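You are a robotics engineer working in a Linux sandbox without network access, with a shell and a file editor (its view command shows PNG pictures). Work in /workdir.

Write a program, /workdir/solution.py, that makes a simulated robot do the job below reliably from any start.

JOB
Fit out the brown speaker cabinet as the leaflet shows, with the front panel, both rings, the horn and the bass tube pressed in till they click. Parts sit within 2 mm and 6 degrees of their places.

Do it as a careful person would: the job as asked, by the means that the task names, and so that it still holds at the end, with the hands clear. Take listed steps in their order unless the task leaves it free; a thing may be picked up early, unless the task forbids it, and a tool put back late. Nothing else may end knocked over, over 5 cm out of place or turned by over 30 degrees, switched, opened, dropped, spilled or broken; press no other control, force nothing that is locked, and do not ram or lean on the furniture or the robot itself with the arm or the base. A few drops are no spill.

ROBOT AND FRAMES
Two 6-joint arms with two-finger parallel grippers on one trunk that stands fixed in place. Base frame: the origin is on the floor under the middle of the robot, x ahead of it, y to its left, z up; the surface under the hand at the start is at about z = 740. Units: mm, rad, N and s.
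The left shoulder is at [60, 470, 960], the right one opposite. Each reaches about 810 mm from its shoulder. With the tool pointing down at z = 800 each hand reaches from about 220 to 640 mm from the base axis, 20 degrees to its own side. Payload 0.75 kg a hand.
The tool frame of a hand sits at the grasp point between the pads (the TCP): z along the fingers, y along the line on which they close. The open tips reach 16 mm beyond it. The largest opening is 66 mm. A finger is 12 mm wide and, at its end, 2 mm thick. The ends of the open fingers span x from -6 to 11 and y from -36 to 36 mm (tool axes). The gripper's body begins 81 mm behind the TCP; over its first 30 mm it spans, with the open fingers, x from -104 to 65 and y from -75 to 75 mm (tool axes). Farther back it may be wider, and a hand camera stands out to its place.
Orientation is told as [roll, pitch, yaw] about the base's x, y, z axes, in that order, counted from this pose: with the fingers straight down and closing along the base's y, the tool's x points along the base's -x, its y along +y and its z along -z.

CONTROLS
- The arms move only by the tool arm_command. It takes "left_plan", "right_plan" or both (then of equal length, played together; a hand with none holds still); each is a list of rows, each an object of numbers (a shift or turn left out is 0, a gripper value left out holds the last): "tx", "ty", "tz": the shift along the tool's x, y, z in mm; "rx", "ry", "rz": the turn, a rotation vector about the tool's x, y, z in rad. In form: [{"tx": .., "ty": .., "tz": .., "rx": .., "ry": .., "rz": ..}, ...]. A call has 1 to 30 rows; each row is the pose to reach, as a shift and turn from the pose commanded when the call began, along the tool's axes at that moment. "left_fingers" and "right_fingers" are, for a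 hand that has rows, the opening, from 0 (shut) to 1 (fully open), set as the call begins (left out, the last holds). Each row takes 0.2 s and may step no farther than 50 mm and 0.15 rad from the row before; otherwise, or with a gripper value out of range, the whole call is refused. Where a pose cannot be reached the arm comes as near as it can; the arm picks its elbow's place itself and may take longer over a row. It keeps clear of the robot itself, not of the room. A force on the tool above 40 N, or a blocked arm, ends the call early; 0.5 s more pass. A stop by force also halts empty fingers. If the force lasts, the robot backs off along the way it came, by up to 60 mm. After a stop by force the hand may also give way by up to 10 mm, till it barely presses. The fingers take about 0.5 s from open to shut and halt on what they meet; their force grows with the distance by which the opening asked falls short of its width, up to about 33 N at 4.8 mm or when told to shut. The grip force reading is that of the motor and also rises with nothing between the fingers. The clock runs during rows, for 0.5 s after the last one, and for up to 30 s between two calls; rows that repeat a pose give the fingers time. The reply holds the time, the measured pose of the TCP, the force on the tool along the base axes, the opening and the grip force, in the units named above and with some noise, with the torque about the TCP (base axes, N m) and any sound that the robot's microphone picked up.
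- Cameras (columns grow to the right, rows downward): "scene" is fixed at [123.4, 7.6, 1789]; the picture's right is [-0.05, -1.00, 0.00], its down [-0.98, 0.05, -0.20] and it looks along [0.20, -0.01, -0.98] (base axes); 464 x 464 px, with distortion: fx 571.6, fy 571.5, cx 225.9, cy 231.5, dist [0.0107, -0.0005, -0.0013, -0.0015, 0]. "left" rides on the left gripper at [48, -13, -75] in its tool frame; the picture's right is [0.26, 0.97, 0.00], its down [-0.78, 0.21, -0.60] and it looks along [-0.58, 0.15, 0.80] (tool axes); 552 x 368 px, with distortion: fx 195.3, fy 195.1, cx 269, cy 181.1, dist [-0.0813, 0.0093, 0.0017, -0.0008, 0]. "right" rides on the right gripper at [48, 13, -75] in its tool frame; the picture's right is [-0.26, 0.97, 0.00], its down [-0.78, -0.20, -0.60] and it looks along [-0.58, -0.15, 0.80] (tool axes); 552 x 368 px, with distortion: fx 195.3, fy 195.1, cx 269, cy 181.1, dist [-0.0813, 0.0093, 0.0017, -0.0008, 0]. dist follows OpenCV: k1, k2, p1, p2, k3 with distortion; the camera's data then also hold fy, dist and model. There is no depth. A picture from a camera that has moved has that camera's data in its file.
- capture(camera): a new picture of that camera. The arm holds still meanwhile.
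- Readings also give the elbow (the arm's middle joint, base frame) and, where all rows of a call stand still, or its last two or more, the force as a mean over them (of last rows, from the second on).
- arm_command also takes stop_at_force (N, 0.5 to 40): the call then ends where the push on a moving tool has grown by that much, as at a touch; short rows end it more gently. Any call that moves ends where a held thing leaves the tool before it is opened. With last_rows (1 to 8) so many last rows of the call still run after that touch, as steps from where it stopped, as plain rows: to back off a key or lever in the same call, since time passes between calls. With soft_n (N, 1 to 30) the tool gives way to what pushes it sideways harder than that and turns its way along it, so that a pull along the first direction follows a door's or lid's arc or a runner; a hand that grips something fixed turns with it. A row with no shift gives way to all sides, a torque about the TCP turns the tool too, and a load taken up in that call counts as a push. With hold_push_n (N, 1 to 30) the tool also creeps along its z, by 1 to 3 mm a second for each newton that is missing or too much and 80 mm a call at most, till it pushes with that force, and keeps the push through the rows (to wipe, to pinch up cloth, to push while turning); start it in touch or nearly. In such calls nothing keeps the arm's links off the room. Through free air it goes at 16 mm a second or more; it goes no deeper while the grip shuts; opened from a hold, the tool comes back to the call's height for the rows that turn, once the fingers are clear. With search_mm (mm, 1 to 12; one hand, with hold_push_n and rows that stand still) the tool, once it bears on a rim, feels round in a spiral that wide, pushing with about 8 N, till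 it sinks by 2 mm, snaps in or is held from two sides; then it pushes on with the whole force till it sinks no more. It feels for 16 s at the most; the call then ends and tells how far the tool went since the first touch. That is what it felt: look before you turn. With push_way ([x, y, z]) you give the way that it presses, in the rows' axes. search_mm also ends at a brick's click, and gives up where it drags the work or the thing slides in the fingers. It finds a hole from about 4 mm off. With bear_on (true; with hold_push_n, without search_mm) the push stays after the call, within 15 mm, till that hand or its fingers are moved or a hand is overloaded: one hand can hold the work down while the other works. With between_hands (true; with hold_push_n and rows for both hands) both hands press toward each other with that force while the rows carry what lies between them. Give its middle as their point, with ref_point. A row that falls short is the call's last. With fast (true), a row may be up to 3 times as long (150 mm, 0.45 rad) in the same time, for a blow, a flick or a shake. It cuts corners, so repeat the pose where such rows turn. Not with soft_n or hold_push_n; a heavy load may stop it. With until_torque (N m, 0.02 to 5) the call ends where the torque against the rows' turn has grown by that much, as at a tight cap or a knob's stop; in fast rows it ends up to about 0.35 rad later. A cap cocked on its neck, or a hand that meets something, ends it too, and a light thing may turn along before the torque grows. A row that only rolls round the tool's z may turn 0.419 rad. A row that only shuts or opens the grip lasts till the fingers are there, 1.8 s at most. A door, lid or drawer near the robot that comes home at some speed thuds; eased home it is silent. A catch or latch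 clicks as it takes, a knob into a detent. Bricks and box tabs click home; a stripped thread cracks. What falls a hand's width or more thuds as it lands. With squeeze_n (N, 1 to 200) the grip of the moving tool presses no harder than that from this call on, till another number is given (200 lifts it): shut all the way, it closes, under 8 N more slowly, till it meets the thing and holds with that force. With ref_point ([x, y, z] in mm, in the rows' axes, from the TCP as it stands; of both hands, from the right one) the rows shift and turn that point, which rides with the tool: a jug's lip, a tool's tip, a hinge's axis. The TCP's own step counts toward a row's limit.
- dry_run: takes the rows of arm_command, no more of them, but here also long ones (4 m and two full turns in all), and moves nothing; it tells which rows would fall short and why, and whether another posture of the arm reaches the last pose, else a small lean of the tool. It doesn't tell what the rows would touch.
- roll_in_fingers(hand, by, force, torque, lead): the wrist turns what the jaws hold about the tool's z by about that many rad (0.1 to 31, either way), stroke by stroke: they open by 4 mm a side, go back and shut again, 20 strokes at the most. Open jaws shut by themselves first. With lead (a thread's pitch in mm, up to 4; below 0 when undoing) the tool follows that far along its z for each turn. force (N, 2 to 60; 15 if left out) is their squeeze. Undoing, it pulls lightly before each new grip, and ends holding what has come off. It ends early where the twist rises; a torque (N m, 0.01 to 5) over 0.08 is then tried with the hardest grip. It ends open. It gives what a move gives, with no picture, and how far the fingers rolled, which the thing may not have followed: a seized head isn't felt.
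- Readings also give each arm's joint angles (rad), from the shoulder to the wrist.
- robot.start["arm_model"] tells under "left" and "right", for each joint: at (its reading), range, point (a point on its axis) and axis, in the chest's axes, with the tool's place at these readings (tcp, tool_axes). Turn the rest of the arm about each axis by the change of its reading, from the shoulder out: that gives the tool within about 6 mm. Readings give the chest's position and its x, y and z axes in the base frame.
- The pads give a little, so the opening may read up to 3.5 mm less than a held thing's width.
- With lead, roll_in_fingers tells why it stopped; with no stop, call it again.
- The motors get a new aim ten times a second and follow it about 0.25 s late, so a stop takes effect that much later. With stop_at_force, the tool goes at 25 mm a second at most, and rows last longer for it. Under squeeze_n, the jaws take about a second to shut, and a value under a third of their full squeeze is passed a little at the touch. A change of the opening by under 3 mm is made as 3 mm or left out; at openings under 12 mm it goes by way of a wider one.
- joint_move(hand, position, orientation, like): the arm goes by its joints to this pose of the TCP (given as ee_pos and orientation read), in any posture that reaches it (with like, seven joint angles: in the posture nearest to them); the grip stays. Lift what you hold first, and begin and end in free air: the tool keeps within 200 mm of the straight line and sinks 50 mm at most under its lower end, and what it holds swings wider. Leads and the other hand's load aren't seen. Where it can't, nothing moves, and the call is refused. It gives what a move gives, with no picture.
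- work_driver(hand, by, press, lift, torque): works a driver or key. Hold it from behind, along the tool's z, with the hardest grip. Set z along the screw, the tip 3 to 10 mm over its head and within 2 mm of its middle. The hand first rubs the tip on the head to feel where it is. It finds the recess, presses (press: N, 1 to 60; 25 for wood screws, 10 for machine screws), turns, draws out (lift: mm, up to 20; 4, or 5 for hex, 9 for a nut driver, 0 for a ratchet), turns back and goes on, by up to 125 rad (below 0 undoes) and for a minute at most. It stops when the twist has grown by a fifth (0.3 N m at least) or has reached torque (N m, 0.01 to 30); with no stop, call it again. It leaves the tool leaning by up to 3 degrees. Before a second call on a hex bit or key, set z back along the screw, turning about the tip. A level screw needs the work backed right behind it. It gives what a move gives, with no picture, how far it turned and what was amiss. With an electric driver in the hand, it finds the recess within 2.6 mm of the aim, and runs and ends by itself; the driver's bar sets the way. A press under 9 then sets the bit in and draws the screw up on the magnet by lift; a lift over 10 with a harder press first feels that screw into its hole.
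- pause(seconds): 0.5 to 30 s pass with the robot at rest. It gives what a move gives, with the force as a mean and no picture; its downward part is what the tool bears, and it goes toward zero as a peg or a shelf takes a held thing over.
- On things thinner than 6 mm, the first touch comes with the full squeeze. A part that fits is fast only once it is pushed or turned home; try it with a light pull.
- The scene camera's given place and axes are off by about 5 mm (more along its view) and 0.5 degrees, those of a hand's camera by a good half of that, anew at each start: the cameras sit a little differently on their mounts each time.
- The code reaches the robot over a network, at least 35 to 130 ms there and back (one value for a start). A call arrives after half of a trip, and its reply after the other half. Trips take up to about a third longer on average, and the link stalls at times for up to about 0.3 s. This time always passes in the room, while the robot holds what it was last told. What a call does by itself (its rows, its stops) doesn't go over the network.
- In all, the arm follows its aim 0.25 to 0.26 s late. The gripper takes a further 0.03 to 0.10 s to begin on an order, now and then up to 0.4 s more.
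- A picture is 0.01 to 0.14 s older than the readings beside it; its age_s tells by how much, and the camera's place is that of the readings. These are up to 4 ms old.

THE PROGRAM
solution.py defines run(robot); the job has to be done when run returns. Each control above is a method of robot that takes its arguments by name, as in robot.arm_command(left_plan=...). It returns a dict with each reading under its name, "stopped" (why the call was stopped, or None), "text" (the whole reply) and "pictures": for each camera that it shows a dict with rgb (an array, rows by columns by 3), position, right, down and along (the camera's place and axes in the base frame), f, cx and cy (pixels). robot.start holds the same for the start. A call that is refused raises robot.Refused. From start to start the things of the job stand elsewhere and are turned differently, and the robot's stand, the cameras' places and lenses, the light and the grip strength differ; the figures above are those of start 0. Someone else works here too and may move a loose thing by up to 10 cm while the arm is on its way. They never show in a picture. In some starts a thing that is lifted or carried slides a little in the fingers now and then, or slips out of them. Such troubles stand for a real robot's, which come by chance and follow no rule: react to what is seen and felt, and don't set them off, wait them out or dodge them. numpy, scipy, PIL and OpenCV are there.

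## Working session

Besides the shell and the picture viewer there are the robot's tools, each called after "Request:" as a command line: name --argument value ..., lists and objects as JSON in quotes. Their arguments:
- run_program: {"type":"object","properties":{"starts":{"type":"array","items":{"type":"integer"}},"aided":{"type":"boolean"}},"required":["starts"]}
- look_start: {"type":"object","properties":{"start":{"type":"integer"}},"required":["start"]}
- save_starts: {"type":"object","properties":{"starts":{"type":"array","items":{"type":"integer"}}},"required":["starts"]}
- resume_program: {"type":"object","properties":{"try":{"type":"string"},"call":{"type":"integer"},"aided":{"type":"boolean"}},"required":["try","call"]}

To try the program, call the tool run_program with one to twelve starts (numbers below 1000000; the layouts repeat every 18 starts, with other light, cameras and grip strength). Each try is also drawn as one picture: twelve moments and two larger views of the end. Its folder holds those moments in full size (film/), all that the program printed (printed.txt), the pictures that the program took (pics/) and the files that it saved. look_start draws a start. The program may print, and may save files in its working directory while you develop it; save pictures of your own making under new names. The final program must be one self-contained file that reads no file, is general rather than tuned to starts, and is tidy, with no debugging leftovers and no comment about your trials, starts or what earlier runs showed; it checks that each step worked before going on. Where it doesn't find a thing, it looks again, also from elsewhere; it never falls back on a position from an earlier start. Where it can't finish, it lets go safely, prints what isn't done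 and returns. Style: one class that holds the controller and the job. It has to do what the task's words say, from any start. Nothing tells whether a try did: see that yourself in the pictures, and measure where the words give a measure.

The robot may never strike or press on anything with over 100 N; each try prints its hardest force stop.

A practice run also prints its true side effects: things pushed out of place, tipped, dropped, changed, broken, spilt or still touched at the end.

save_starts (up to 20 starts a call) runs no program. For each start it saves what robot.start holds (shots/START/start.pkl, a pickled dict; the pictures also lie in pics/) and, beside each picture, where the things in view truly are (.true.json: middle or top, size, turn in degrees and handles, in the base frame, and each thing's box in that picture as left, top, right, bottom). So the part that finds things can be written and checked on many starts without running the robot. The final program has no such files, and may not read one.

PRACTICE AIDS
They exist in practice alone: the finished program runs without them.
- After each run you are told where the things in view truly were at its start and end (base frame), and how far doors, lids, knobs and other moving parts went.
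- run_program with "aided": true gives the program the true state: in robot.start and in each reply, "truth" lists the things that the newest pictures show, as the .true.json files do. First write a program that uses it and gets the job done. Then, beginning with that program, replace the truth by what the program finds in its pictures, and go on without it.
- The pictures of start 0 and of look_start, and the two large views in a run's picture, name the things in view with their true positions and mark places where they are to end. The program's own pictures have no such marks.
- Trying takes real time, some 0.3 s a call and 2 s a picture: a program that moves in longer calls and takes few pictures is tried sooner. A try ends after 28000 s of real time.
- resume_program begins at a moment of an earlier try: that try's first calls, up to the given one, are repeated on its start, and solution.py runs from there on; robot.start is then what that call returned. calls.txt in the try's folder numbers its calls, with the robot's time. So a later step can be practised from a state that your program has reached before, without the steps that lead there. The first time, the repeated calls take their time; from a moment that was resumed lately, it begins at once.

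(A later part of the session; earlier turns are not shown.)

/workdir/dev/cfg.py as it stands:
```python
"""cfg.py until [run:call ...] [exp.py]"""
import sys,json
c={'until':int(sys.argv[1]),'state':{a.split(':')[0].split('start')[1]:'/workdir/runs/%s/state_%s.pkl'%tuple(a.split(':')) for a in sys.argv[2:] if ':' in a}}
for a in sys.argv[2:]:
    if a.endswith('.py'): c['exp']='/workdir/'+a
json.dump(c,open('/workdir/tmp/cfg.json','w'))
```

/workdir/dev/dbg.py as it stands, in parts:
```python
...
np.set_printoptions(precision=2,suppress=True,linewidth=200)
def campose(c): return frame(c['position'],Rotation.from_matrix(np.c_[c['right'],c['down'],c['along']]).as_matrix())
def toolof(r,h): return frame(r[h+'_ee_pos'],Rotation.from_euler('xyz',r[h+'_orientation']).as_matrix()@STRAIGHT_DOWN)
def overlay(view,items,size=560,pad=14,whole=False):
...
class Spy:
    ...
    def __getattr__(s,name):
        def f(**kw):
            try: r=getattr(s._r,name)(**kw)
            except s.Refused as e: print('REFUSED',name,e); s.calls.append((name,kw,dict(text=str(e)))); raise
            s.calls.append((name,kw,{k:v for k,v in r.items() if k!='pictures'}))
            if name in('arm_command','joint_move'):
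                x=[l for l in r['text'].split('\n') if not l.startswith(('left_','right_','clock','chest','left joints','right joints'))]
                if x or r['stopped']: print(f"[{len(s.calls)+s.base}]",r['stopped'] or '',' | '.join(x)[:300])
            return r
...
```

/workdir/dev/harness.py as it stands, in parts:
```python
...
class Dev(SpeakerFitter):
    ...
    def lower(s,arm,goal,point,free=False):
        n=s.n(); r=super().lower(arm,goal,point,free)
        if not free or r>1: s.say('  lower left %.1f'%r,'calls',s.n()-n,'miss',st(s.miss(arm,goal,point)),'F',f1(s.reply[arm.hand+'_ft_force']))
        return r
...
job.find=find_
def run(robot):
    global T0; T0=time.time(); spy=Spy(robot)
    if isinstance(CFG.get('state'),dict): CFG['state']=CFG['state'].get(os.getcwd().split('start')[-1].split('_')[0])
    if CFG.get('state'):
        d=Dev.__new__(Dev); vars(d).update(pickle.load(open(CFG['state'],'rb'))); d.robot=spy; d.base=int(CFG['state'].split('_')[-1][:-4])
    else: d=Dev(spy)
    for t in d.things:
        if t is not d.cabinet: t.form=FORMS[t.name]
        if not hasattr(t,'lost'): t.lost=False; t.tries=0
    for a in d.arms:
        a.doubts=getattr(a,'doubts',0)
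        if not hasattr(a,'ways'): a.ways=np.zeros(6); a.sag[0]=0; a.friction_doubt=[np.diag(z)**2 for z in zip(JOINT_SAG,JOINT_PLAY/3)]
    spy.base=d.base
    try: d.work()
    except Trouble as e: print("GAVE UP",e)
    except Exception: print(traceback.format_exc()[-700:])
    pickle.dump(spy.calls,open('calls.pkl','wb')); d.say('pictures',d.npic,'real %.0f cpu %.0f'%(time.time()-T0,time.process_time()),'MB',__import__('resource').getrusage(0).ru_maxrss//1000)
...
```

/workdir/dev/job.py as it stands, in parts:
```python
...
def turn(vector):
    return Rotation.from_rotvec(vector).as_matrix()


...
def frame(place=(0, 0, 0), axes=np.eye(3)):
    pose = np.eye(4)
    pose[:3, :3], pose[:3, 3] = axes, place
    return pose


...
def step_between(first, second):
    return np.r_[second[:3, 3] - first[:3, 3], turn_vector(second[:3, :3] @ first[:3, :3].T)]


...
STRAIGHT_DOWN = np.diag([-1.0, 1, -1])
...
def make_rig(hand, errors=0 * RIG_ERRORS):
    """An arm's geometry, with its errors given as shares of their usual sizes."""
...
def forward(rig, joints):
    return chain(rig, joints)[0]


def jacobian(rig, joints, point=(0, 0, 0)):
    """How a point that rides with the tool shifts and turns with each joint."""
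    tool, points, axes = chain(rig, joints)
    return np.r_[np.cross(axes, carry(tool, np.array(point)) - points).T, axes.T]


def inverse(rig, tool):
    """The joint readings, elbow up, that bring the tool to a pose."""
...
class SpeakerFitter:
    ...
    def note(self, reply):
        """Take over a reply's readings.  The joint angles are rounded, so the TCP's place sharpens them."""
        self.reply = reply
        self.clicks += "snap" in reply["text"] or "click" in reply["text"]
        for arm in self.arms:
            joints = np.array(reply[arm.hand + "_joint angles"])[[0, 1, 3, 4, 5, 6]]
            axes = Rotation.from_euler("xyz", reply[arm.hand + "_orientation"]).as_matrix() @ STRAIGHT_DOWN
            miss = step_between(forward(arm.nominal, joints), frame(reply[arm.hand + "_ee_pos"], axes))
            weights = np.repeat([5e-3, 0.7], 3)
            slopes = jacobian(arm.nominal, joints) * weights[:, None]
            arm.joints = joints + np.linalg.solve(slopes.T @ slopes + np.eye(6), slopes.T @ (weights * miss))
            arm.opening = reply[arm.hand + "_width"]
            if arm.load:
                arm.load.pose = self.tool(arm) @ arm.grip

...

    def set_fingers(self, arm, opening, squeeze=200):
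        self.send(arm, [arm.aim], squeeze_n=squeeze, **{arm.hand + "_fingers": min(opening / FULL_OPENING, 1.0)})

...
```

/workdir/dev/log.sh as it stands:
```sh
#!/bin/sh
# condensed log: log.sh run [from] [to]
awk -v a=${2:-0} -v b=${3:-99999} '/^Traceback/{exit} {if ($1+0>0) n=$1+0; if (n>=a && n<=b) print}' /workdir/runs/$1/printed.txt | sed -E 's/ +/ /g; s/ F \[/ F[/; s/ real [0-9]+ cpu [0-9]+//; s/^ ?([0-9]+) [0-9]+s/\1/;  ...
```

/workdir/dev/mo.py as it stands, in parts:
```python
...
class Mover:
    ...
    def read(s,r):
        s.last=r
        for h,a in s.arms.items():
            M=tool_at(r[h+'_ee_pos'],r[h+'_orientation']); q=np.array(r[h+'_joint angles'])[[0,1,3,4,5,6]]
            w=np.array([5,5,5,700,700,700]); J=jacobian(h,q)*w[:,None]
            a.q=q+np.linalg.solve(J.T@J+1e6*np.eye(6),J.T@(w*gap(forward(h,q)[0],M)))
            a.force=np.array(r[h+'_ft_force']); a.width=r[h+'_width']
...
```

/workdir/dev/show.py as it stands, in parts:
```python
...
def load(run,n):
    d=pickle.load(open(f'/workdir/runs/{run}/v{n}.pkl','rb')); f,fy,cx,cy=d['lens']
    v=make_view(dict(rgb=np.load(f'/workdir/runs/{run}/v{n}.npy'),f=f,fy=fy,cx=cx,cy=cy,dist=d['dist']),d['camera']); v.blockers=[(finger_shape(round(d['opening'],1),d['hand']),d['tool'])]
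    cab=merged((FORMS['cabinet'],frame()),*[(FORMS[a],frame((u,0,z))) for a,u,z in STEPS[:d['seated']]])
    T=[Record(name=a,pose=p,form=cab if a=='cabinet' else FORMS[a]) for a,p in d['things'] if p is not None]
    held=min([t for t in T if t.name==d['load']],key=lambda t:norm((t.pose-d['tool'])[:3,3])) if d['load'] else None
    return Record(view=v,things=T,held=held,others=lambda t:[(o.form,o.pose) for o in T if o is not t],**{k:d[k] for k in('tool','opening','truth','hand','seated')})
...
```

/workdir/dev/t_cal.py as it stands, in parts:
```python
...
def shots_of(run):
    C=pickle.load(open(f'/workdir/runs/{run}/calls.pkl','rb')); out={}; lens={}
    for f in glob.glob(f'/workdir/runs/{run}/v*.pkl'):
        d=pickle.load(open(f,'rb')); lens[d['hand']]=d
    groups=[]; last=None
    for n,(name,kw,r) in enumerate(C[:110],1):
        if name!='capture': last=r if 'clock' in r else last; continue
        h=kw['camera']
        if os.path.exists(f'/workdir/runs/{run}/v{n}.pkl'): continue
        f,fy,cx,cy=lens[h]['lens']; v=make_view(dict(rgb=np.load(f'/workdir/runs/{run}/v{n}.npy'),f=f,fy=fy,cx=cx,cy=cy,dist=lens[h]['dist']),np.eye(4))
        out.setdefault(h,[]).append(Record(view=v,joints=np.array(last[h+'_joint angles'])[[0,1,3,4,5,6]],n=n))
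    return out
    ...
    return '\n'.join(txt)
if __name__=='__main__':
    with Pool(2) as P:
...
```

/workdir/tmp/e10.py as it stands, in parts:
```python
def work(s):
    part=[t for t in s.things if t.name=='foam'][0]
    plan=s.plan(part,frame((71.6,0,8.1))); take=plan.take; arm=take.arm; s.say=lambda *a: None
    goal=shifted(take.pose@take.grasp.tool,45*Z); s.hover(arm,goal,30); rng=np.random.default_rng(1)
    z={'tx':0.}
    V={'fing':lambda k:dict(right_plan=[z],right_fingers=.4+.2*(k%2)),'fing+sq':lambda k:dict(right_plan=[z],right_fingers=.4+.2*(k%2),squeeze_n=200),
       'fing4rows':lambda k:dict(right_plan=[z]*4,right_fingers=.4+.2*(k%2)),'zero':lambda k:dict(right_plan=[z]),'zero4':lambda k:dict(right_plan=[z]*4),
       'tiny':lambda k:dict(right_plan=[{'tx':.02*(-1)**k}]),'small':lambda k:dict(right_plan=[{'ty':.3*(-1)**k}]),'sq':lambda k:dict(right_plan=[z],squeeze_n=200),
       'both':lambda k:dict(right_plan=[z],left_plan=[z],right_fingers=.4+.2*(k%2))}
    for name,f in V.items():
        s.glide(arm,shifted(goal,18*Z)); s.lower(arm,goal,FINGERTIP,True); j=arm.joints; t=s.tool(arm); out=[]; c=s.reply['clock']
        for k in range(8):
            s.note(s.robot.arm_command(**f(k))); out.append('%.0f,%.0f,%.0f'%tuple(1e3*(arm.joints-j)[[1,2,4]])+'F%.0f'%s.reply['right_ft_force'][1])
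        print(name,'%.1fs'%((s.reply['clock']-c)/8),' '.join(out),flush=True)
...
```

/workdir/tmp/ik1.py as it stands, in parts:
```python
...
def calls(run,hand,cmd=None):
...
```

```bash
cd /workdir; python3 dev/cfg.py 12; cat > dev/sum.sh <<'E'
#!/bin/sh
# notable lines of runs
for r in "$@"; do echo "== $r"; sh /workdir/dev/log.sh $r | grep -E "again:|GAVE|Error|^\[|push|SLID|FAIL|pictures|REFUSED|relay|False" | grep -v "snap\|click" | cut -c1-150 | head -${N:-25}; done
E
python3 - <<'E'
p='/workdir/dev/harness.py'; s=open(p).read()
s=s.replace("def run(robot):\n","def run(robot):\n    out=sys.stdout; sys.stdout=open('log.txt','w',buffering=1)\n    try: run_(robot)\n    finally:\n        sys.stdout=out; L=open('log.txt').read().split('\\n'); print('\\n'.join([l[:110] for l in L if l.startswith(('Trying','GAVE'))][:8]+L[-2:]))\ndef run_(robot):\n")
open(p,'w').write(s)
E
sed -i 's#printed.txt#$(test -f /workdir/runs/$1/log.txt \&\& echo log.txt || echo printed.txt)#' dev/log.sh; sh dev/log.sh 042_start39 | tail -1
```

```text
275 pictures 48 MB 180
```

Request:
run_program --starts '[37,41,42,43,44,46,49,50]' --aided true

```text
start 37: the program ran to its end; ended at 465 s after 269 calls; force stops 0; side effects: sp foam is still touched; picture: runs/043_start37/film.png
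truly, at the start (base frame, mm): brown speaker cabinet middle [404.0, -158.0, 771.0], turned -94.0 degrees; green crossover board middle [326.0, 110.0, 751.0], turned -36.0 degrees; foam block middle [403.0, 51.0, 758.0], turned -66.0 degrees; cabinet brace middle [461.0, 40.0, 768.0], turned -90.0 degrees; cabinet brace middle [509.0, 40.0, 768.0], turned -90.0 degrees; woofer middle [320.0, -409.0, 756.0], turned 57.0 degrees; woofer middle [414.0, -375.0, 756.0], turned 90.0 degrees; tweeter middle [582.0, -308.0, 752.0], turned -97.0 degrees; grey front panel middle [390.0, -273.0, 748.0], turned -87.0 degrees; silver trim ring middle [329.0, -50.0, 745.0], turned -95.0 degrees; silver trim ring middle [414.0, -40.0, 745.0], turned -84.0 degrees; black bass tube middle [488.0, 127.0, 754.0], turned 176.0 degrees; brace stand middle [485.0, 40.0, 748.0], turned -90.0 degrees; black heat sink middle [375.0, 245.0, 758.0], turned -82.0 degrees; speaker leaflet middle [604.0, -49.0, 887.0], turned -90.0 degrees; red fuse middle [310.0, 295.0, 756.0], turned -90.0 degrees
truly, at the end (base frame, mm): brown speaker cabinet middle [404.0, -158.0, 771.0], turned -94.0 degrees; green crossover board middle [326.0, 110.0, 751.0], turned -36.0 degrees; foam block middle [330.0, 19.0, 801.0], turned -64.0 degrees; cabinet brace middle [338.0, -154.0, 771.0], turned 86.0 degrees; cabinet brace middle [439.0, -160.0, 771.0], turned 86.0 degrees; woofer middle [320.0, -409.0, 756.0], turned 57.0 degrees; woofer middle [414.0, -375.0, 756.0], turned 90.0 degrees; tweeter middle [582.0, -308.0, 752.0], turned -97.0 degrees; grey front panel middle [390.0, -273.0, 748.0], turned -87.0 degrees; silver trim ring middle [329.0, -50.0, 745.0], turned -95.0 degrees; silver trim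 ring middle [414.0, -40.0, 745.0], turned -84.0 degrees; red tweeter horn middle [497.0, -71.0, 747.0], turned -87.0 degrees; black bass tube middle [488.0, 127.0, 754.0], turned 176.0 degrees; brace stand middle [480.0, 39.0, 748.0], turned -90.0 degrees; black heat sink middle [375.0, 245.0, 758.0], turned -82.0 degrees; speaker leaflet middle [604.0, -49.0, 887.0], turned -90.0 degrees
Trying again: the brace has slid in the fingers.
Trying again: the foam wasn't where it had been seen.
Trying again: the foam has slid in the fingers.
Trying again: no way is found to bring the foam to its place.
Trying again: no way is found to bring the foam to its place.
Trying again: no way is found to bring the foam to its place.
Trying again: no way is found to bring the foam to its place.
Trying again: no way is found to bring the foam to its place.
 269   465s pictures 51 real 1230 cpu 262 MB 288

start 41: the simulator could not run this start; take another

start 42: the program ran to its end; ended at 493 s after 279 calls; force stops 0; side effects: sp foam is still touched; picture: runs/043_start42/film.png
truly, at the start (base frame, mm): brown speaker cabinet middle [495.0, -159.0, 771.0], turned -92.0 degrees; green crossover board middle [448.0, 48.0, 751.0], turned 62.0 degrees; foam block middle [392.0, 144.0, 758.0], turned 161.0 degrees; cabinet brace middle [524.0, 91.0, 768.0], turned -108.0 degrees; cabinet brace middle [570.0, 76.0, 768.0], turned -108.0 degrees; woofer middle [579.0, -351.0, 756.0], turned -48.0 degrees; woofer middle [415.0, -367.0, 756.0], turned -173.0 degrees; tweeter middle [494.0, -346.0, 752.0], turned 90.0 degrees; grey front panel middle [523.0, -252.0, 748.0], turned -91.0 degrees; silver trim ring middle [394.0, -51.0, 745.0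], turned -83.0 degrees; silver trim ring middle [520.0, -36.0, 745.0], turned 178.0 degrees; red tweeter horn middle [606.0, -17.0, 747.0], turned -92.0 degrees; black bass tube middle [562.0, 184.0, 754.0], turned 0.0 degrees; black heat sink middle [475.0, 245.0, 758.0], turned -82.0 degrees; red fuse middle [410.0, 295.0, 756.0], turned -90.0 degrees; fuse stand middle [410.0, 295.0, 746.0], turned -90.0 degrees
truly, at the end (base frame, mm): brown speaker cabinet middle [493.0, -160.0, 771.0], turned -93.0 degrees; green crossover board middle [448.0, 48.0, 751.0], turned 62.0 degrees; foam block middle [383.0, 29.0, 823.0], turned 90.0 degrees; cabinet brace middle [427.0, -157.0, 771.0], turned -93.0 degrees; cabinet brace middle [528.0, -162.0, 771.0], turned -93.0 degrees; woofer middle [579.0, -351.0, 756.0], turned -48.0 degrees; woofer middle [415.0, -367.0, 756.0], turned -173.0 degrees; tweeter middle [494.0, -346.0, 752.0], turned 90.0 degrees; grey front panel middle [523.0, -252.0, 748.0], turned -91.0 degrees; silver trim ring middle [394.0, -51.0, 745.0], turned -83.0 degrees; silver trim ring middle [520.0, -36.0, 745.0], turned 178.0 degrees; red tweeter horn middle [606.0, -17.0, 747.0], turned -92.0 degrees; black bass tube middle [562.0, 184.0, 754.0], turned 0.0 degrees; brace stand middle [544.0, 85.0, 748.0], turned -109.0 degrees; black heat sink middle [475.0, 245.0, 758.0], turned -82.0 degrees; red fuse middle [410.0, 295.0, 756.0], turned -90.0 degrees
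Trying again: the brace has slid in the fingers.
Trying again: the foam has slid in the fingers.
Trying again: no way is found to bring the foam to its place.
Trying again: no way is found to bring the foam to its place.
Trying again: no way is found to bring the foam to its place.
Trying again: no way is found to bring the foam to its place.
Trying again: no way is found to bring the foam to its place.
Trying again: no way is found to bring the foam to its place.
 279   493s pictures 54 real 1697 cpu 520 MB 287

start 43: the program ran to its end; ended at 1192 s after 855 calls; force stops 0; side effects: none; picture: runs/043_start43/film.png
truly, at the start (base frame, mm): brown speaker cabinet middle [457.0, -40.0, 771.0], turned -86.0 degrees; green crossover board middle [378.0, 126.0, 751.0], turned -79.0 degrees; foam block middle [546.0, 219.0, 758.0], turned 128.0 degrees; cabinet brace middle [523.0, 137.0, 768.0], turned -90.0 degrees; cabinet brace middle [571.0, 137.0, 768.0], turned -90.0 degrees; woofer middle [323.0, -230.0, 756.0], turned -3.0 degrees; woofer middle [485.0, -303.0, 756.0], turned -57.0 degrees; tweeter middle [652.0, -247.0, 752.0], turned -9.0 degrees; grey front panel middle [425.0, -142.0, 748.0], turned -95.0 degrees; silver trim ring middle [365.0, 55.0, 745.0], turned -90.0 degrees; silver trim ring middle [456.0, 74.0, 745.0], turned -77.0 degrees; red tweeter horn middle [555.0, 63.0, 747.0], turned -62.0 degrees; black bass tube middle [444.0, 189.0, 754.0], turned -171.0 degrees; black heat sink middle [425.0, 345.0, 758.0], turned -82.0 degrees; red fuse middle [360.0, 395.0, 756.0], turned -90.0 degrees; brace stand middle [547.0, 137.0, 748.0], turned -90.0 degrees
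truly, at the end (base frame, mm): brown speaker cabinet middle [453.0, -41.0, 771.0], turned -86.0 degrees; woofer middle [518.0, -36.0, 804.0], turned 91.0 degrees; woofer middle [416.0, -44.0, 804.0], turned -26.0 degrees; tweeter middle [467.0, -39.0, 812.0], turned -7.0 degrees; grey front panel middle [453.0, -41.0, 804.0], turned -86.0 degrees; silver trim ring middle [416.0, -43.0, 817.0], turned -30.0 degrees; silver trim ring middle [518.0, -36.0, 817.0], turned -53.0 degrees; red tweeter horn middle [467.0, -39.0, 819.0], turned -42.0 degrees; black bass tube middle [367.0, -47.0, 798.0], turned 78.0 degrees; blue capacitor middle [355.0, 515.0, 756.0], turned -55.0 degrees; blue capacitor middle [355.0, 460.0, 756.0], turned -140.0 degrees; black keypad middle [468.0, -595.0, 783.0], turned -90.0 degrees; radio module middle [425.0, 490.0, 748.0], turned -96.0 degrees; mixer chassis middle [425.0, 680.0, 764.0], turned -90.0 degrees; red front cover middle [495.0, -595.0, 780.0], turned -90.0 degrees; red fuse middle [360.0, 395.0, 756.0], turned -90.0 degrees
Trying again: the tube catches on its way in.
 855  1192s pictures 127 real 1436 cpu 145 MB 436

start 44: the program ran to its end; ended at 281 s after 108 calls; force stops 0; side effects: sp brace0 is still touched; picture: runs/043_start44/film.png
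truly, at the start (base frame, mm): brown speaker cabinet middle [438.0, -157.0, 771.0], turned -88.0 degrees; green crossover board middle [378.0, 59.0, 751.0], turned 134.0 degrees; foam block middle [356.0, 225.0, 758.0], turned -150.0 degrees; cabinet brace middle [517.0, 56.0, 768.0], turned -85.0 degrees; cabinet brace middle [565.0, 60.0, 768.0], turned -85.0 degrees; woofer middle [360.0, -433.0, 756.0], turned -17.0 degrees; woofer middle [619.0, -388.0, 756.0], turned -176.0 degrees; tweeter middle [533.0, -328.0, 752.0], turned -20.0 degrees; grey front panel middle [441.0, -249.0, 748.0], turned -89.0 degrees; silver trim ring middle [355.0, -23.0, 745.0], turned -22.0 degrees; silver trim ring middle [454.0, -42.0, 745.0], turned -76.0 degrees; black bass tube middle [450.0, 98.0, 754.0], turned -137.0 degrees; black heat sink middle [425.0, 245.0, 758.0], turned -82.0 degrees; red fuse middle [360.0, 295.0, 756.0], turned -90.0 degrees; brace stand middle [541.0, 58.0, 748.0], turned -85.0 degrees; fuse stand middle [360.0, 295.0, 746.0], turned -90.0 degrees
truly, at the end (base frame, mm): brown speaker cabinet middle [410.0, -144.0, 771.0], turned -89.0 degrees; green crossover board middle [378.0, 59.0, 751.0], turned 134.0 degrees; foam block middle [356.0, 225.0, 758.0], turned -150.0 degrees; cabinet brace middle [342.0, -144.0, 859.0], turned -88.0 degrees; woofer middle [360.0, -433.0, 756.0], turned -17.0 degrees; woofer middle [619.0, -388.0, 756.0], turned -176.0 degrees; tweeter middle [533.0, -328.0, 752.0], turned -20.0 degrees; grey front panel middle [441.0, -249.0, 748.0], turned -89.0 degrees; silver trim ring middle [355.0, -23.0, 745.0], turned -22.0 degrees; silver trim ring middle [454.0, -42.0, 745.0], turned -76.0 degrees; red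 tweeter horn middle [545.0, -74.0, 747.0], turned -107.0 degrees; black keypad middle [468.0, -695.0, 783.0], turned -90.0 degrees; speaker leaflet middle [665.0, -122.0, 887.0], turned -89.0 degrees; red front cover middle [495.0, -695.0, 780.0], turned -90.0 degrees; corroded phone board middle [506.0, -590.0, 755.0], turned -90.0 degrees; blue board rest middle [505.0, -590.0, 746.0], turned -90.0 degrees
Trying again: the right camera's views of the cabinet don't agree.
Trying again: the brace has slid in the fingers.
Trying again: the brace has slid in the fingers.
Trying again: the brace has slid in the fingers.
Trying again: the brace has slid in the fingers.
Trying again: no way is found to bring the brace to its place.
Trying again: no way is found to bring the brace to its place.
Trying again: no way is found to bring the brace to its place.
 108   281s pictures 35 real 1148 cpu 337 MB 291

start 46: the program ran to its end; ended at 274 s after 123 calls; force stops 0; side effects: sp brace0 is still touched; picture: runs/043_start46/film.png
truly, at the start (base frame, mm): brown speaker cabinet middle [421.0, -96.0, 771.0], turned -82.0 degrees; green crossover board middle [340.0, 190.0, 751.0], turned 58.0 degrees; foam block middle [330.0, 112.0, 758.0], turned 158.0 degrees; cabinet brace middle [420.0, 134.0, 768.0], turned -109.0 degrees; cabinet brace middle [466.0, 118.0, 768.0], turned -109.0 degrees; woofer middle [622.0, -360.0, 756.0], turned 114.0 degrees; woofer middle [393.0, -287.0, 756.0], turned -110.0 degrees; tweeter middle [388.0, -360.0, 752.0], turned -69.0 degrees; grey front panel middle [401.0, -203.0, 748.0], turned -93.0 degrees; silver trim ring middle [299.0, 35.0, 745.0], turned -102.0 degrees; silver trim ring middle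 [389.0, 33.0, 745.0], turned -69.0 degrees; red tweeter horn middle [475.0, 47.0, 747.0], turned -75.0 degrees; black bass tube middle [291.0, 265.0, 754.0], turned -30.0 degrees; brace stand middle [443.0, 126.0, 748.0], turned -109.0 degrees; black heat sink middle [375.0, 295.0, 758.0], turned -82.0 degrees; speaker leaflet middle [631.0, -70.0, 887.0], turned -90.0 degrees
truly, at the end (base frame, mm): brown speaker cabinet middle [421.0, -96.0, 771.0], turned -82.0 degrees; cabinet brace middle [354.0, -105.0, 854.0], turned -81.0 degrees; cabinet brace middle [465.0, 118.0, 768.0], turned -109.0 degrees; woofer middle [622.0, -360.0, 756.0], turned 114.0 degrees; woofer middle [393.0, -287.0, 756.0], turned -110.0 degrees; tweeter middle [388.0, -360.0, 752.0], turned -69.0 degrees; grey front panel middle [401.0, -203.0, 748.0], turned -93.0 degrees; silver trim ring middle [299.0, 35.0, 745.0], turned -102.0 degrees; silver trim ring middle [389.0, 33.0, 745.0], turned -69.0 degrees; red tweeter horn middle [475.0, 47.0, 747.0], turned -75.0 degrees; black keypad middle [418.0, -645.0, 783.0], turned -90.0 degrees; speaker leaflet middle [631.0, -70.0, 887.0], turned -90.0 degrees; red front cover middle [445.0, -645.0, 780.0], turned -90.0 degrees; brace stand middle [443.0, 126.0, 748.0], turned -109.0 degrees; small phone screen middle [467.0, -645.0, 782.0], turned -90.0 degrees; phone holder middle [445.0, -645.0, 762.0], turned -90.0 degrees
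Trying again: the brace has slid in the fingers.
Trying again: the brace has slid in the fingers.
Trying again: the brace has slid in the fingers.
Trying again: the brace has slid in the fingers.
Trying again: the brace has slid in the fingers.
Trying again: no way is found to bring the brace to its place.
Trying again: no way is found to bring the brace to its place.
Trying again: no way is found to bring the brace to its place.
 123   274s pictures 33 real 1292 cpu 369 MB 287

start 49: the program ran to its end; ended at 339 s after 198 calls; force stops 0; side effects: sp foam is still touched; picture: runs/043_start49/film.png
truly, at the start (base frame, mm): brown speaker cabinet middle [455.0, -50.0, 771.0], turned -90.0 degrees; green crossover board middle [550.0, 223.0, 751.0], turned 34.0 degrees; foam block middle [454.0, 216.0, 758.0], turned 111.0 degrees; cabinet brace middle [511.0, 140.0, 768.0], turned -90.0 degrees; cabinet brace middle [559.0, 140.0, 768.0], turned -90.0 degrees; woofer middle [300.0, -293.0, 756.0], turned 43.0 degrees; woofer middle [516.0, -256.0, 756.0], turned 55.0 degrees; tweeter middle [388.0, -237.0, 752.0], turned -112.0 degrees; grey front panel middle [436.0, -150.0, 748.0], turned -81.0 degrees; silver trim ring middle [368.0, 49.0, 745.0], turned -113.0 degrees; silver trim ring middle [458.0, 68.0, 745.0], turned -1.0 degrees; red tweeter horn middle [549.0, 39.0, 747.0], turned -95.0 degrees; black bass tube middle [360.0, 136.0, 754.0], turned -10.0 degrees; brace stand middle [535.0, 140.0, 748.0], turned -90.0 degrees; black heat sink middle [425.0, 345.0, 758.0], turned -82.0 degrees; red fuse middle [360.0, 395.0, 756.0], turned -90.0 degrees
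truly, at the end (base frame, mm): brown speaker cabinet middle [453.0, -47.0, 771.0], turned -90.0 degrees; green crossover board middle [550.0, 223.0, 751.0], turned 34.0 degrees; foam block middle [439.0, 134.0, 825.0], turned 29.0 degrees; cabinet brace middle [387.0, -48.0, 771.0], turned -89.0 degrees; cabinet brace middle [488.0, -46.0, 771.0], turned -90.0 degrees; woofer middle [300.0, -293.0, 756.0], turned 43.0 degrees; woofer middle [516.0, -256.0, 756.0], turned 55.0 degrees; tweeter middle [388.0, -237.0, 752.0], turned -112.0 degrees; grey front panel middle [436.0, -150.0, 748.0], turned -81.0 degrees; silver trim ring middle [368.0, 49.0, 745.0], turned -113.0 degrees; silver trim ring middle [458.0, 68.0, 745.0], turned -1.0 degrees; red tweeter horn middle [549.0, 39.0, 747.0], turned -95.0 degrees; black bass tube middle [360.0, 136.0, 754.0], turned -10.0 degrees; brace stand middle [532.0, 140.0, 748.0], turned -90.0 degrees; black heat sink middle [425.0, 345.0, 758.0], turned -82.0 degrees; red fuse middle [360.0, 395.0, 756.0], turned -90.0 degrees
Trying again: the foam has slid in the fingers.
Trying again: the foam has slid in the fingers.
Trying again: no way is found to bring the foam to its place.
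Trying again: no way is found to bring the foam to its place.
Trying again: no way is found to bring the foam to its place.
Trying again: no way is found to bring the foam to its place.
Trying again: no way is found to bring the foam to its place.
Trying again: no way is found to bring the foam to its place.
 198   338s pictures 40 real 1521 cpu 446 MB 292

start 50: the program ran to its end; ended at 545 s after 398 calls; force stops 0; side effects: sp foam is still touched; picture: runs/043_start50/film.png
truly, at the start (base frame, mm): brown speaker cabinet middle [409.0, -88.0, 771.0], turned -93.0 degrees; green crossover board middle [287.0, 138.0, 751.0], turned 98.0 degrees; foam block middle [390.0, 233.0, 758.0], turned -94.0 degrees; cabinet brace middle [379.0, 131.0, 768.0], turned -109.0 degrees; cabinet brace middle [424.0, 115.0, 768.0], turned -109.0 degrees; woofer middle [305.0, -369.0, 756.0], turned 167.0 degrees; woofer middle [450.0, -343.0, 756.0], turned 180.0 degrees; tweeter middle [531.0, -300.0, 752.0], turned -58.0 degrees; grey front panel middle [408.0, -183.0, 748.0], turned -90.0 degrees; silver trim ring middle [289.0, 33.0, 745.0], turned -87.0 degrees; silver trim ring middle [384.0, 11.0, 745.0], turned -58.0 degrees; red tweeter horn middle [492.0, 2.0, 747.0], turned -77.0 degrees; black bass tube middle [529.0, 216.0, 754.0], turned 9.0 degrees; brace stand middle [401.0, 123.0, 748.0], turned -109.0 degrees; black heat sink middle [375.0, 295.0, 758.0], turned -82.0 degrees; speaker leaflet middle [636.0, -109.0, 887.0], turned -90.0 degrees
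truly, at the end (base frame, mm): brown speaker cabinet middle [415.0, -80.0, 771.0], turned -90.0 degrees; green crossover board middle [287.0, 138.0, 751.0], turned 98.0 degrees; foam block middle [464.0, 182.0, 807.0], turned -86.0 degrees; cabinet brace middle [349.0, -78.0, 771.0], turned -90.0 degrees; cabinet brace middle [450.0, -79.0, 771.0], turned -90.0 degrees; woofer middle [305.0, -369.0, 756.0], turned 167.0 degrees; woofer middle [450.0, -343.0, 756.0], turned 180.0 degrees; tweeter middle [531.0, -300.0, 752.0], turned -58.0 degrees; grey front panel middle [408.0, -183.0, 748.0], turned -90.0 degrees; silver trim ring middle [289.0, 33.0, 745.0], turned -87.0 degrees; silver trim ring middle [384.0, 11.0, 745.0], turned -58.0 degrees; red tweeter horn middle [492.0, 2.0, 747.0], turned -77.0 degrees; black bass tube middle [529.0, 216.0, 754.0], turned 9.0 degrees; brace stand middle [402.0, 123.0, 748.0], turned -110.0 degrees; black heat sink middle [375.0, 295.0, 758.0], turned -82.0 degrees; black knob middle [440.0, 355.0, 748.0], turned -90.0 degrees
Trying again: the brace has slid in the fingers.
Trying again: the brace has slid in the fingers.
Trying again: the brace has slid in the fingers.
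Trying again: the brace has slid in the fingers.
Trying again: the brace catches on its way in.
Trying again: the brace has slid in the fingers.
Trying again: the brace catches on its way in.
Trying again: the brace catches on its way in.
 398   544s pictures 64 real 1721 cpu 497 MB 293
```

```bash
cd /workdir; for r in 37 42 44 46 49 50; do echo == $r; sh dev/log.sh 043_start$r | grep -E "load|plan|Trying|GAVE|lower left|^\[" | grep -v "plan .* inf\|no way" | awk '{a[NR]=$0} /SLID/{m[NR-1]=m[NR]=m[NR+1]=1} /Trying/{m[NR]=m[NR-1]=1} END{for(i=1;i<=NR;i++) if(m[i]) print a[i]}' | grep -v "has slid" | cut -c1-135 | head -24; done
```

```text
== 37
69 lower left -1.2 calls 2 miss [4.1 3.8 1.2][-0.1 -0.3 0.3] F[0.7 1.3 1.2]
74 load SLID q45/88 [0 1.3 0.7][-2.6 0 -0.8] w5.5 T[456 37 784] y-91 t1 z[760, 808]
103 lower left -1.6 calls 3 miss [1.4 0.6 1.6][-0.4 -0.1 -0.1] F[-1.1 -1.9 1.3]
106 load SLID q63/83 [-0.3 -0.5 0.5][0.6 0.2 -1] w5.5 T[265 -47 788] y90 t1 z[765, 812]
108 load q72/75 [0 0 0.2][0.1 -0.5 0.2] w5.5 T[338 -151 863] y86 t1 z[839, 887]
179 lower left 0.4 calls 4 miss [-0.5 0.4 -0.4][-0.4 0.1 0.2] F[-1.5 -2.3 0.8]
182 load SLID q79/87 [-0.3 -0.2 3.6][-0.2 -0.1 -1.1] w4.9 T[290 26 786] y61 t1 z[762, 810]
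184 load q69/70/61/46/51/66/35/33 [0.2 0 0][0.1 0.2 0.1] w4.9 T[439 -159 866] y86 t1 z[842, 890]
247 plan foam 11.4 right w38 tilt 18 drop 7 seat (2s)
Trying again: the foam wasn't where it had been seen.
265 lower left 0.5 calls 3 miss [-0.6 0.5 -0.5][-0.3 -0.1 0.3] F[1 1 1.5]
268 load SLID q54/59/59/57/51/51/73 [16.2 0.4 -18.6][-0.5 69.6 -1.4] w30.2 T[331 20 779] y-63 t1 z[761, 798]
== 42
70 lower left 0.3 calls 4 miss [-0.9 0.3 -0.3][0.3 0.1 0] F[0 0.7 1.7]
73 load SLID q48/80 [0.4 -0.7 1][2.4 0.6 -0.1] w5.2 T[526 91 793] y-109 t1 z[770, 817]
75 load SLID q52/68/61/69/57/59/34/61 [-0.5 0.7 1.9][-0.3 0 -0.2] w5.2 T[367 26 814] y-90 t2 z[790, 838]
84 lower left 0.2 calls 4 miss [-0.5 0.4 -0.2][0.5 0 0.3] F[-0.6 -0.6 1.2]
103 lower left -3.4 calls 4 miss [0.3 1.6 3.4][-0.3 -0.1 0.1] F[1.7 0.5 0.2]
106 load SLID q49/78 [0.1 -0.7 3.1][0.6 0 -0.4] w5.2 T[363 25 782] y-91 t1 z[758, 806]
108 load q57/64/38/44/50/34/56/46 [0.2 0 0.1][0 0 0.1] w5.2 T[430 -157 864] y-93 t0 z[840, 887]
181 lower left 0.5 calls 6 miss [-0.5 -0.2 -0.5][-0.2 -0.2 0] F[-1 -2 1.4]
184 load SLID q64/80 [-0.4 -0.1 4.6][-0.5 0.2 -0.8] w4.9 T[382 24 784] y-106 t1 z[760, 808]
246 load q66/71/67/69/43/68/67/60 [0.4 0 -0.2][0.3 -0.3 0.1] w29.5 T[391 146 785] y160 t1 z[767, 804]
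248 load SLID q36/50/51/47/39/35/31/52 [0.6 -0.3 3][0.2 -0.3 0] w29.5 T[381 38 794] y89 t1 z[776, 813]
257 lower left 2.4 calls 5 miss [-0.6 0.8 -2.4][0.1 0.2 0] F[-4.1 5 7]
274 lower left -2 calls 3 miss [0.2 1.3 2][0.3 -0.1 0] F[-1.4 -0.5 1.2]
277 load SLID q55/58/61/57/82 [8.5 0.9 -10.9][-0.9 57.6 -1.3] w30.1 T[382 31 780] y90 t1 z[761, 798]
== 44
Trying again: the right camera's views of the cabinet don't agree.
91 lower left -0.9 calls 2 miss [-0.7 -1.1 0.9][-0.4 0 0.2] F[-3.8 2.7 1.4]
94 load SLID q50/69/64/55/46/66/45/48 [0.8 -0.2 1.9][1.5 2.3 -0.5] w4.9 T[518 57 790] y-86 t1 z[767, 814]
96 load SLID q51/63/59/57/36/49/48/40 [1.2 0.3 1.4][-0.8 0 0.5] w4.9 T[342 -147 856] y-89 t3 z[831, 881]
101 load SLID q57/62/55/49/39/66/45/31 [-22 -0.4 7.9][-6.6 -31.4 4.9] w4.9 T[343 -145 839] y-89 t3 z[814, 864]
101 plan brace 7.5 left w6 tilt 7 drop 0 relay [312.4 44] (1s)
103 load SLID q23/75 [-4.4 -0.1 -1.1][1.8 8.3 -0.7] w4.9 T[323 55 816] y-91 t29 z[781, 851]
103 plan brace 7.5 left w6 tilt 9 drop 0 relay [312.4 44] (1s)
105 load SLID q51/55/60/41/69/74/42/48 [24.2 0.8 -6.9][4.1 20.5 -3.7] w4.9 T[318 62 812] y-89 t21 z[779, 844]
106 plan brace 4.1 left w6 tilt 29 drop 0 seat (0s)
108 load SLID q49/53/50/43/34/47/57/54 [25.6 -0.9 -25.6][-8.4 59.3 0.8] w4.9 T[342 -144 859] y-88 t0 z[836, 883]
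== 46
73 load q80/84 [0.2 0.1 -0.4][0.7 0.4 0.2] w4.8 T[422 134 794] y-109 t0 z[770, 817]
75 load SLID q58/68/59/65/45/64/62/58 [-0.1 0.2 2][1.4 0.5 0.3] w4.8 T[354 -105 855] y-82 t0 z[832, 879]
80 load q70/74 [0 0 0.1][0 0.2 0] w4.8 T[353 -103 837] y-82 t1 z[814, 861]
90 load q74/75 [-0.1 0 0.1][0 0.3 0.1] w4.8 T[355 -104 840] y-82 t2 z[815, 864]
99 load SLID q65/71/61/73 [-17.3 0 4.8][-5.6 -18.7 0.1] w4.8 T[355 -103 838] y-82 t1 z[815, 862]
99 plan brace 7.3 left w6 tilt 7 drop 0 relay [310.8 -36] (1s)
102 load SLID q31/64/93 [16.9 -0.2 -7][5.1 18.3 0.4] w4.8 T[295 -23 813] y-17 t19 z[781, 844]
105 load q78/77 [0 0 0][0.1 0.1 0] w4.8 T[358 -108 866] y-82 t1 z[842, 890]
108 load SLID q64/66/56/73 [-2 0.2 1.9][-5.3 -19.4 2.9] w4.8 T[354 -104 836] y-82 t0 z[812, 859]
109 plan brace 7.3 left w6 tilt 7 drop 0 relay [302.8 -28] (1s)
112 load SLID q61/94 [2.2 -0.1 -1.8][5.3 19.7 -2.9] w4.8 T[302 -19 811] y0 t21 z[778, 843]
116 load q69/74/65/73/67/62/66/48 [-0.1 0 0.1][0.1 -0.3 -0.1] w4.8 T[355 -103 857] y-81 t0 z[834, 881]
122 load SLID q61/67/50/65/58/67/70/46 [22.4 -1 -24.5][-7.4 62.4 -0.1] w4.8 T[355 -104 833] y-82 t0 z[809, 856]
== 49
74 lower left -0.9 calls 3 miss [0.7 -1 0.9][0.2 0 -0.3] F[-0.5 0.6 0.6]
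77 load SLID q77/84 [0 0 2.4][0.6 0.8 1] w5 T[509 141 788] y-90 t0 z[765, 812]
79 load q71/72 [-0.1 0 0][0 -0.2 -0.1] w5 T[388 -48 857] y-89 t1 z[833, 881]
120 lower left -1.7 calls 3 miss [1.5 -0.8 1.7][0.1 0.1 -0.4] F[-2.9 1.5 0.8]
123 load SLID q63/79 [-0.8 0.5 1][0.2 -0.2 0.7] w5.3 T[560 139 796] y-90 t1 z[772, 820]
125 load q68/72/72/54/60/57/63/49 [0.1 0 0.1][0 0.4 -0.1] w5.3 T[487 -49 856] y-90 t0 z[832, 879]
129 load SLID q50/75 [0.2 -0.3 3][0.4 -2.4 -0.4] w5.3 T[488 -48 836] y-90 t3 z[811, 861]
139 load q74/75 [0 0 0.1][0 0 0] w5.3 T[490 -48 837] y-90 t1 z[813, 861]
190 load q66/73/73/75/77/67/57/56 [0.7 0 0][0.1 -0.4 0.1] w38.6 T[451 216 782] y111 t0 z[764, 800]
192 load SLID q67/67/67/63/85 [8.3 -0.4 -7.8][-0.3 60.5 -0.2] w38.6 T[401 107 801] y60 t2 z[782, 820]
193 plan foam 39.7 left w48 tilt 61 drop 0 relay [443.4 132.3] (3s)
197 load SLID q27/55/71 [11.7 0.4 -11.9][0 31 -0.3] w38.6 T[437 134 799] y29 t60 z[773, 824]
== 50
74 load q82/84 [0 0.1 -0.2][0.5 -0.2 0.2] w4.8 T[380 130 798] y-110 t1 z[775, 822]
76 load SLID q66/69/64/74 [-17.3 0 2][-3.8 -15 0.6] w4.8 T[341 -82 854] y-93 t1 z[830, 878]
76 plan brace 7.7 left w6 tilt 5 drop 0 relay [344.4 32.4] (2s)
78 load SLID q46/64/85 [16.9 0.1 0.6][4.6 14 0.3] w4.8 T[342 42 811] y-106 t15 z[781, 841]
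79 plan brace 1.9 left w6 tilt 17 drop 0 seat (0s)
81 load SLID q62/68/65/74 [-16.8 0 3.3][-4.6 -15.2 0.1] w4.8 T[342 -83 858] y-92 t2 z[834, 883]
81 plan brace 7.6 left w6 tilt 5 drop 0 relay [336.4 0.4] (2s)
83 load SLID q46/53/82 [17 0 -2.6][4.9 15.5 -0.2] w4.8 T[334 13 814] y-106 t16 z[783, 844]
92 load q73/78 [0.1 0 0][-0.1 0.2 -0.1] w4.8 T[342 -82 837] y-92 t1 z[814, 861]
97 load SLID q56/64/56/48/44/43/58/63 [0.2 -0.3 -3.3][0 -0.5 -0.5] w4.8 T[341 -80 839] y-92 t1 z[815, 863]
115 lower left 14.3 calls 12 miss [-0.8 2.4 -14.3][-0.1 -0.1 0.3] F[-0.4 -0.9 1.7]
Trying again: the brace catches on its way in.
192 load q92/97 [0.2 0 -0.1][-0.1 -0.6 -0.4] w4.8 T[441 -90 835] y-93 t1 z[811, 859]
201 load SLID q84/97 [-0.1 -0.3 0.1][0.3 -1.3 -0.5] w4.8 T[443 -90 836] y-93 t1 z[812, 861]
244 lower left 27.1 calls 12 miss [-2.2 -2.6 -27.1][-0.5 0.4 0.2] F[-1.8 0.4 8.2]
Trying again: the brace catches on its way in.
273 lower left 44.1 calls 6 miss [-4.3 -1.5 -44.1][-0.9 0.7 0.5] F[-2.4 -5.2 11.5]
Trying again: the brace catches on its way in.
274 plan brace 3.1 right w6 tilt 31 drop 0 seat (0s)
276 load SLID q53/96 [7.5 -0.4 2.8][0.4 10.3 0.1] w4.8 T[444 -82 860] y-91 t12 z[831, 889]
278 load q79/83 [0.1 0 0][0 0.1 0] w4.8 T[445 -78 851] y-90 t2 z[827, 875]
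282 load SLID q58/87 [1.8 0.2 5.3][-0.6 5.5 1.3] w4.8 T[449 -78 829] y-91 t3 z[805, 854]
291 load q74/78 [0 0 0.1][0 0 0] w4.8 T[449 -78 835] y-90 t3 z[810, 860]
303 load q88/90 [0 0 0][0 -0.2 0] w4.8 T[449 -79 835] y-90 t3 z[810, 860]
```

```bash
cd /workdir/dev; cat > aims.py <<'E'
from dbg import *
def aims(run):
    """(n,hand,nrows,aim,joints,force,fingers) for each move of a from-scratch run"""
    C=pickle.load(open(f'/workdir/runs/{run}/calls.pkl','rb')); cmd={}; out=[]
    for n,(name,kw,r) in enumerate(C,1):
        if name=='joint_move': h=kw['hand']; cmd[h]=frame(kw['position'],Rotation.from_euler('xyz',kw['orientation']).as_matrix()@STRAIGHT_DOWN); rows=0
        elif name=='arm_command':
            h='left' if 'left_plan' in kw else 'right'; row=list(kw[h+'_plan'][-1].values()); rows=len(kw[h+'_plan']); cmd[h]=cmd[h]@frame(row[:3],turn(row[3:]))
        else: continue
        rig=make_rig(h); j=np.array(r[h+'_joint angles'])[[0,1,3,4,5,6]]
        miss=step_between(forward(rig,j),toolof(r,h)); w=np.repeat([5e-3,.7],3); S=jacobian(rig,j)*w[:,None]; j=j+np.linalg.solve(S.T@S+np.eye(6),S.T@(w*miss))
        out.append(Record(n=n,h=h,rows=rows,aim=inverse(rig,cmd[h]),j=j,F=r[h+'_ft_force'],p=np.array(r[h+'_ee_pos']),fing=h+'_fingers' in kw,t=r['clock']))
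        if r['stopped']: cmd[h]=forward(rig,j)
    return out
if __name__=='__main__':
    import sys; A=aims(sys.argv[1]); f=lambda v:' '.join('%3.0f'%x for x in 1e3*v)
    for a,b in zip(A,A[1:]):
        if int(sys.argv[2])<=b.n<=int(sys.argv[3]): print(b.n,b.h[0],'r%d'%b.rows,'F'*b.fing,'daim',f(b.aim-a.aim),'| dj',f(b.j-a.j),'| lead',f(b.aim-b.j),'|',(b.p-a.p).round(1),b.F)
    print(b.j)
E
python3 aims.py 043_start37 59 71; python3 aims.py 043_start50 97 116
```

```text
59 l r11  daim -414 -257 293 -146  27 -331 | dj -412 -273 297 -145  32 -332 | lead  -4  -8  -3  -2  -5  -3 | [-134.3   96.7  -16.8] [2.6, 1.2, 1.7]
60 r r22  daim 964 871 -1139 241 103 1823 | dj 965 878 -1134 238 103 1818 | lead  -5 -15  -8   2  -4   2 | [ 277.8 -832.4   28.6] [-4.8, -3.0, -0.6]
61 r r22  daim 429 542 -398 118 -234 759 | dj 421 553 -414 116 -223 768 | lead   3 -26   8   4 -15  -7 | [ -67.9  264.9 -166.4] [-5.7, -5.9, -0.1]
62 r r1 F daim  -0   0  -0  -0   0   0 | dj  -0   1  -2   2  -3  -4 | lead   3 -27   9   2 -12  -3 | [0.5 0.8 0.2] [-5.8, -5.5, -0.2]
64 r r5  daim  -0  25  92  17 -112 -35 | dj   0  15  91  14 -116 -28 | lead   3 -17  10   5  -9 -10 | [  0.3  -1.4 -35.2] [-0.3, -0.4, 1.0]
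66 r r1  daim  -8   8  -0   6 -20 -23 | dj  -1   1  14   7 -22 -24 | lead  -5 -11  -4   3  -7  -9 | [ 0.4  0.4 -4.2] [-0.6, -0.4, 1.8]
67 r r1  daim  -1   2   0   2 -14  -4 | dj  -3   3   6   7 -16 -14 | lead  -3 -12  -9  -1  -5   1 | [ 2.   0.1 -2.4] [-0.5, -2.3, 2.3]
68 r r1  daim   0   5  -0   6  -9   0 | dj   0   1   2   2 -15   0 | lead  -4  -8 -11   3   1   1 | [ 1.6  1.5 -0.6] [-0.9, -0.3, 1.0]
69 r r1  daim   7   3  24   0  -0   0 | dj   0   0  28   4  -3  -0 | lead   4  -6 -16  -0   4   1 | [-5.2 -4.5 -9.8] [0.7, 1.3, 1.2]
70 r r1  daim   0  20 -41 -14  23  18 | dj   0   7  -4 -11   5   5 | lead   4   7 -53  -3  21  14 | [ 0.  -2.  -4.1] [-5.2, -5.8, 1.4]
71 r r1  daim   0  -0  -0   0   0  -0 | dj  -0   8 -14  -1   7   4 | lead   4  -0 -39  -2  15  10 | [ 0.9  0.9 -0.4] [-5.6, -5.6, 1.5]
[ 1.04  0.89  0.93  0.07  1.35 -0.92]
98 l r1  daim  13  -0  22  -7 -42  -0 | dj   5  -1  12 -11 -40   7 | lead   4 -39  -8   1  -0   1 | [ 2.1 -3.8 -2.3] [4.1, -6.7, -0.2]
99 l r1  daim   1   0   8   0  -8  -8 | dj   0  -2   8   1  -8  -2 | lead   5 -37  -9   1  -0  -6 | [-0.1  0.2 -1.4] [4.2, -6.7, -0.9]
100 l r1  daim   0   0   8  -0  -8  -2 | dj   0  -0   3   1  -5  -1 | lead   5 -37  -4  -0  -3  -7 | [-0.1 -0.1 -0.8] [4.4, -6.9, 0.1]
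101 l r1  daim   0   0  12   0 -12  -3 | dj   0  -0  12   0 -12  -2 | lead   5 -37  -4  -0  -3  -8 | [-0.4  0.6 -3.6] [3.6, -5.4, -1.4]
102 l r1  daim   0   0   7  -0  -7  -2 | dj  -0  -0   9   2  -6  -4 | lead   5 -36  -7  -3  -4  -5 | [-0.6  0.7 -2.6] [4.9, -6.5, -1.6]
103 l r1  daim   0  -0   3   2  -4  -2 | dj   0  -1   4  -0  -5  -1 | lead   5 -36  -8  -0  -3  -6 | [ 0.   0.  -0.7] [3.9, -6.9, -0.1]
104 l r1  daim   0  -0  20  -0 -24  -2 | dj  -0  -2  21   4 -26 -11 | lead   6 -34  -9  -4  -1   3 | [ 0.1  0.2 -4.6] [3.6, -6.9, -0.9]
105 l r1  daim -11  63 -72   2  58  12 | dj  -1  35 -55  -3  49   7 | lead  -5  -6 -26   1   7   7 | [ 0.1 -0.7 -5.2] [-3.5, 4.8, -1.2]
106 l r1  daim   1  11  -4  -0   0   0 | dj  -1   9  -7   4   4  -0 | lead  -3  -5 -22  -3   3   8 | [ 0.1  0.1 -3.3] [-3.4, 5.2, 1.2]
107 l r1  daim   0  10  -8   1  -0  -2 | dj  -1  12  -8   0  -1   0 | lead  -2  -7 -23  -1   4   6 | [ 1.  -0.4 -4.9] [-2.3, 5.3, 0.7]
108 l r1  daim   8   5   0  -1 -20   0 | dj   1  15 -18  -0  -0   2 | lead   6 -17  -5  -2 -16   4 | [ 0.8 -2.6 -2.9] [-3.1, 7.9, 0.9]
109 l r1  daim   0  13   0  -1  12  -0 | dj   1   8  -1  -4  -4   2 | lead   4 -11  -4   2  -1   2 | [-0.1  0.  -4.5] [-0.4, 0.5, 0.8]
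110 l r1  daim   0   8   0  -2  -5   0 | dj   1  13  -7  -3   5   3 | lead   4 -17   3   2 -11  -1 | [-0.7  1.  -6.3] [-2.1, 5.4, 1.7]
111 l r1  daim  -9   0  14   8 -24 -16 | dj  -0   3  12   3 -24  -9 | lead  -5 -20   5   7 -10  -9 | [ 0.8 -0.9 -4.9] [1.1, -1.4, 1.4]
112 l r1  daim  -0  -0   7   1 -12  -2 | dj  -0   3   4   4  -9  -5 | lead  -5 -23   8   4 -13  -5 | [ 0.  -0.6 -2.4] [0.5, -2.7, 0.6]
113 l r1  daim  -0   0   1   0  -4  -1 | dj  -0   0   5   1  -7  -1 | lead  -5 -23   4   4 -10  -5 | [ 0.1  0.3 -1.5] [0.9, -3.9, 1.4]
114 l r1  daim   0  -0  11   1 -14  -2 | dj  -0   0   0   2  -4  -2 | lead  -4 -23  14   3 -20  -5 | [ 0.3 -0.5 -0.1] [-0.1, -0.7, 1.9]
115 l r1  daim   0   0   7   1  -9  -1 | dj   0  -0   4   1  -5  -2 | lead  -4 -23  16   3 -24  -4 | [ 0.   0.  -1.1] [-0.4, -0.9, 1.7]
116 l r5  daim   1 -43 -53  -8  75  18 | dj   0 -28 -19  -7  49  12 | lead  -4 -38 -18   2   2   2 | [-0.6  1.  21.1] [1.6, -3.4, -2.0]
[0.59 0.64 1.4  0.07 1.09 0.64]
```

```bash
cd /workdir/dev; R=55 python3 show.py 043_start42 246 248 277 043_start46 75 80 043_start44 94
```

```text
drawn
```

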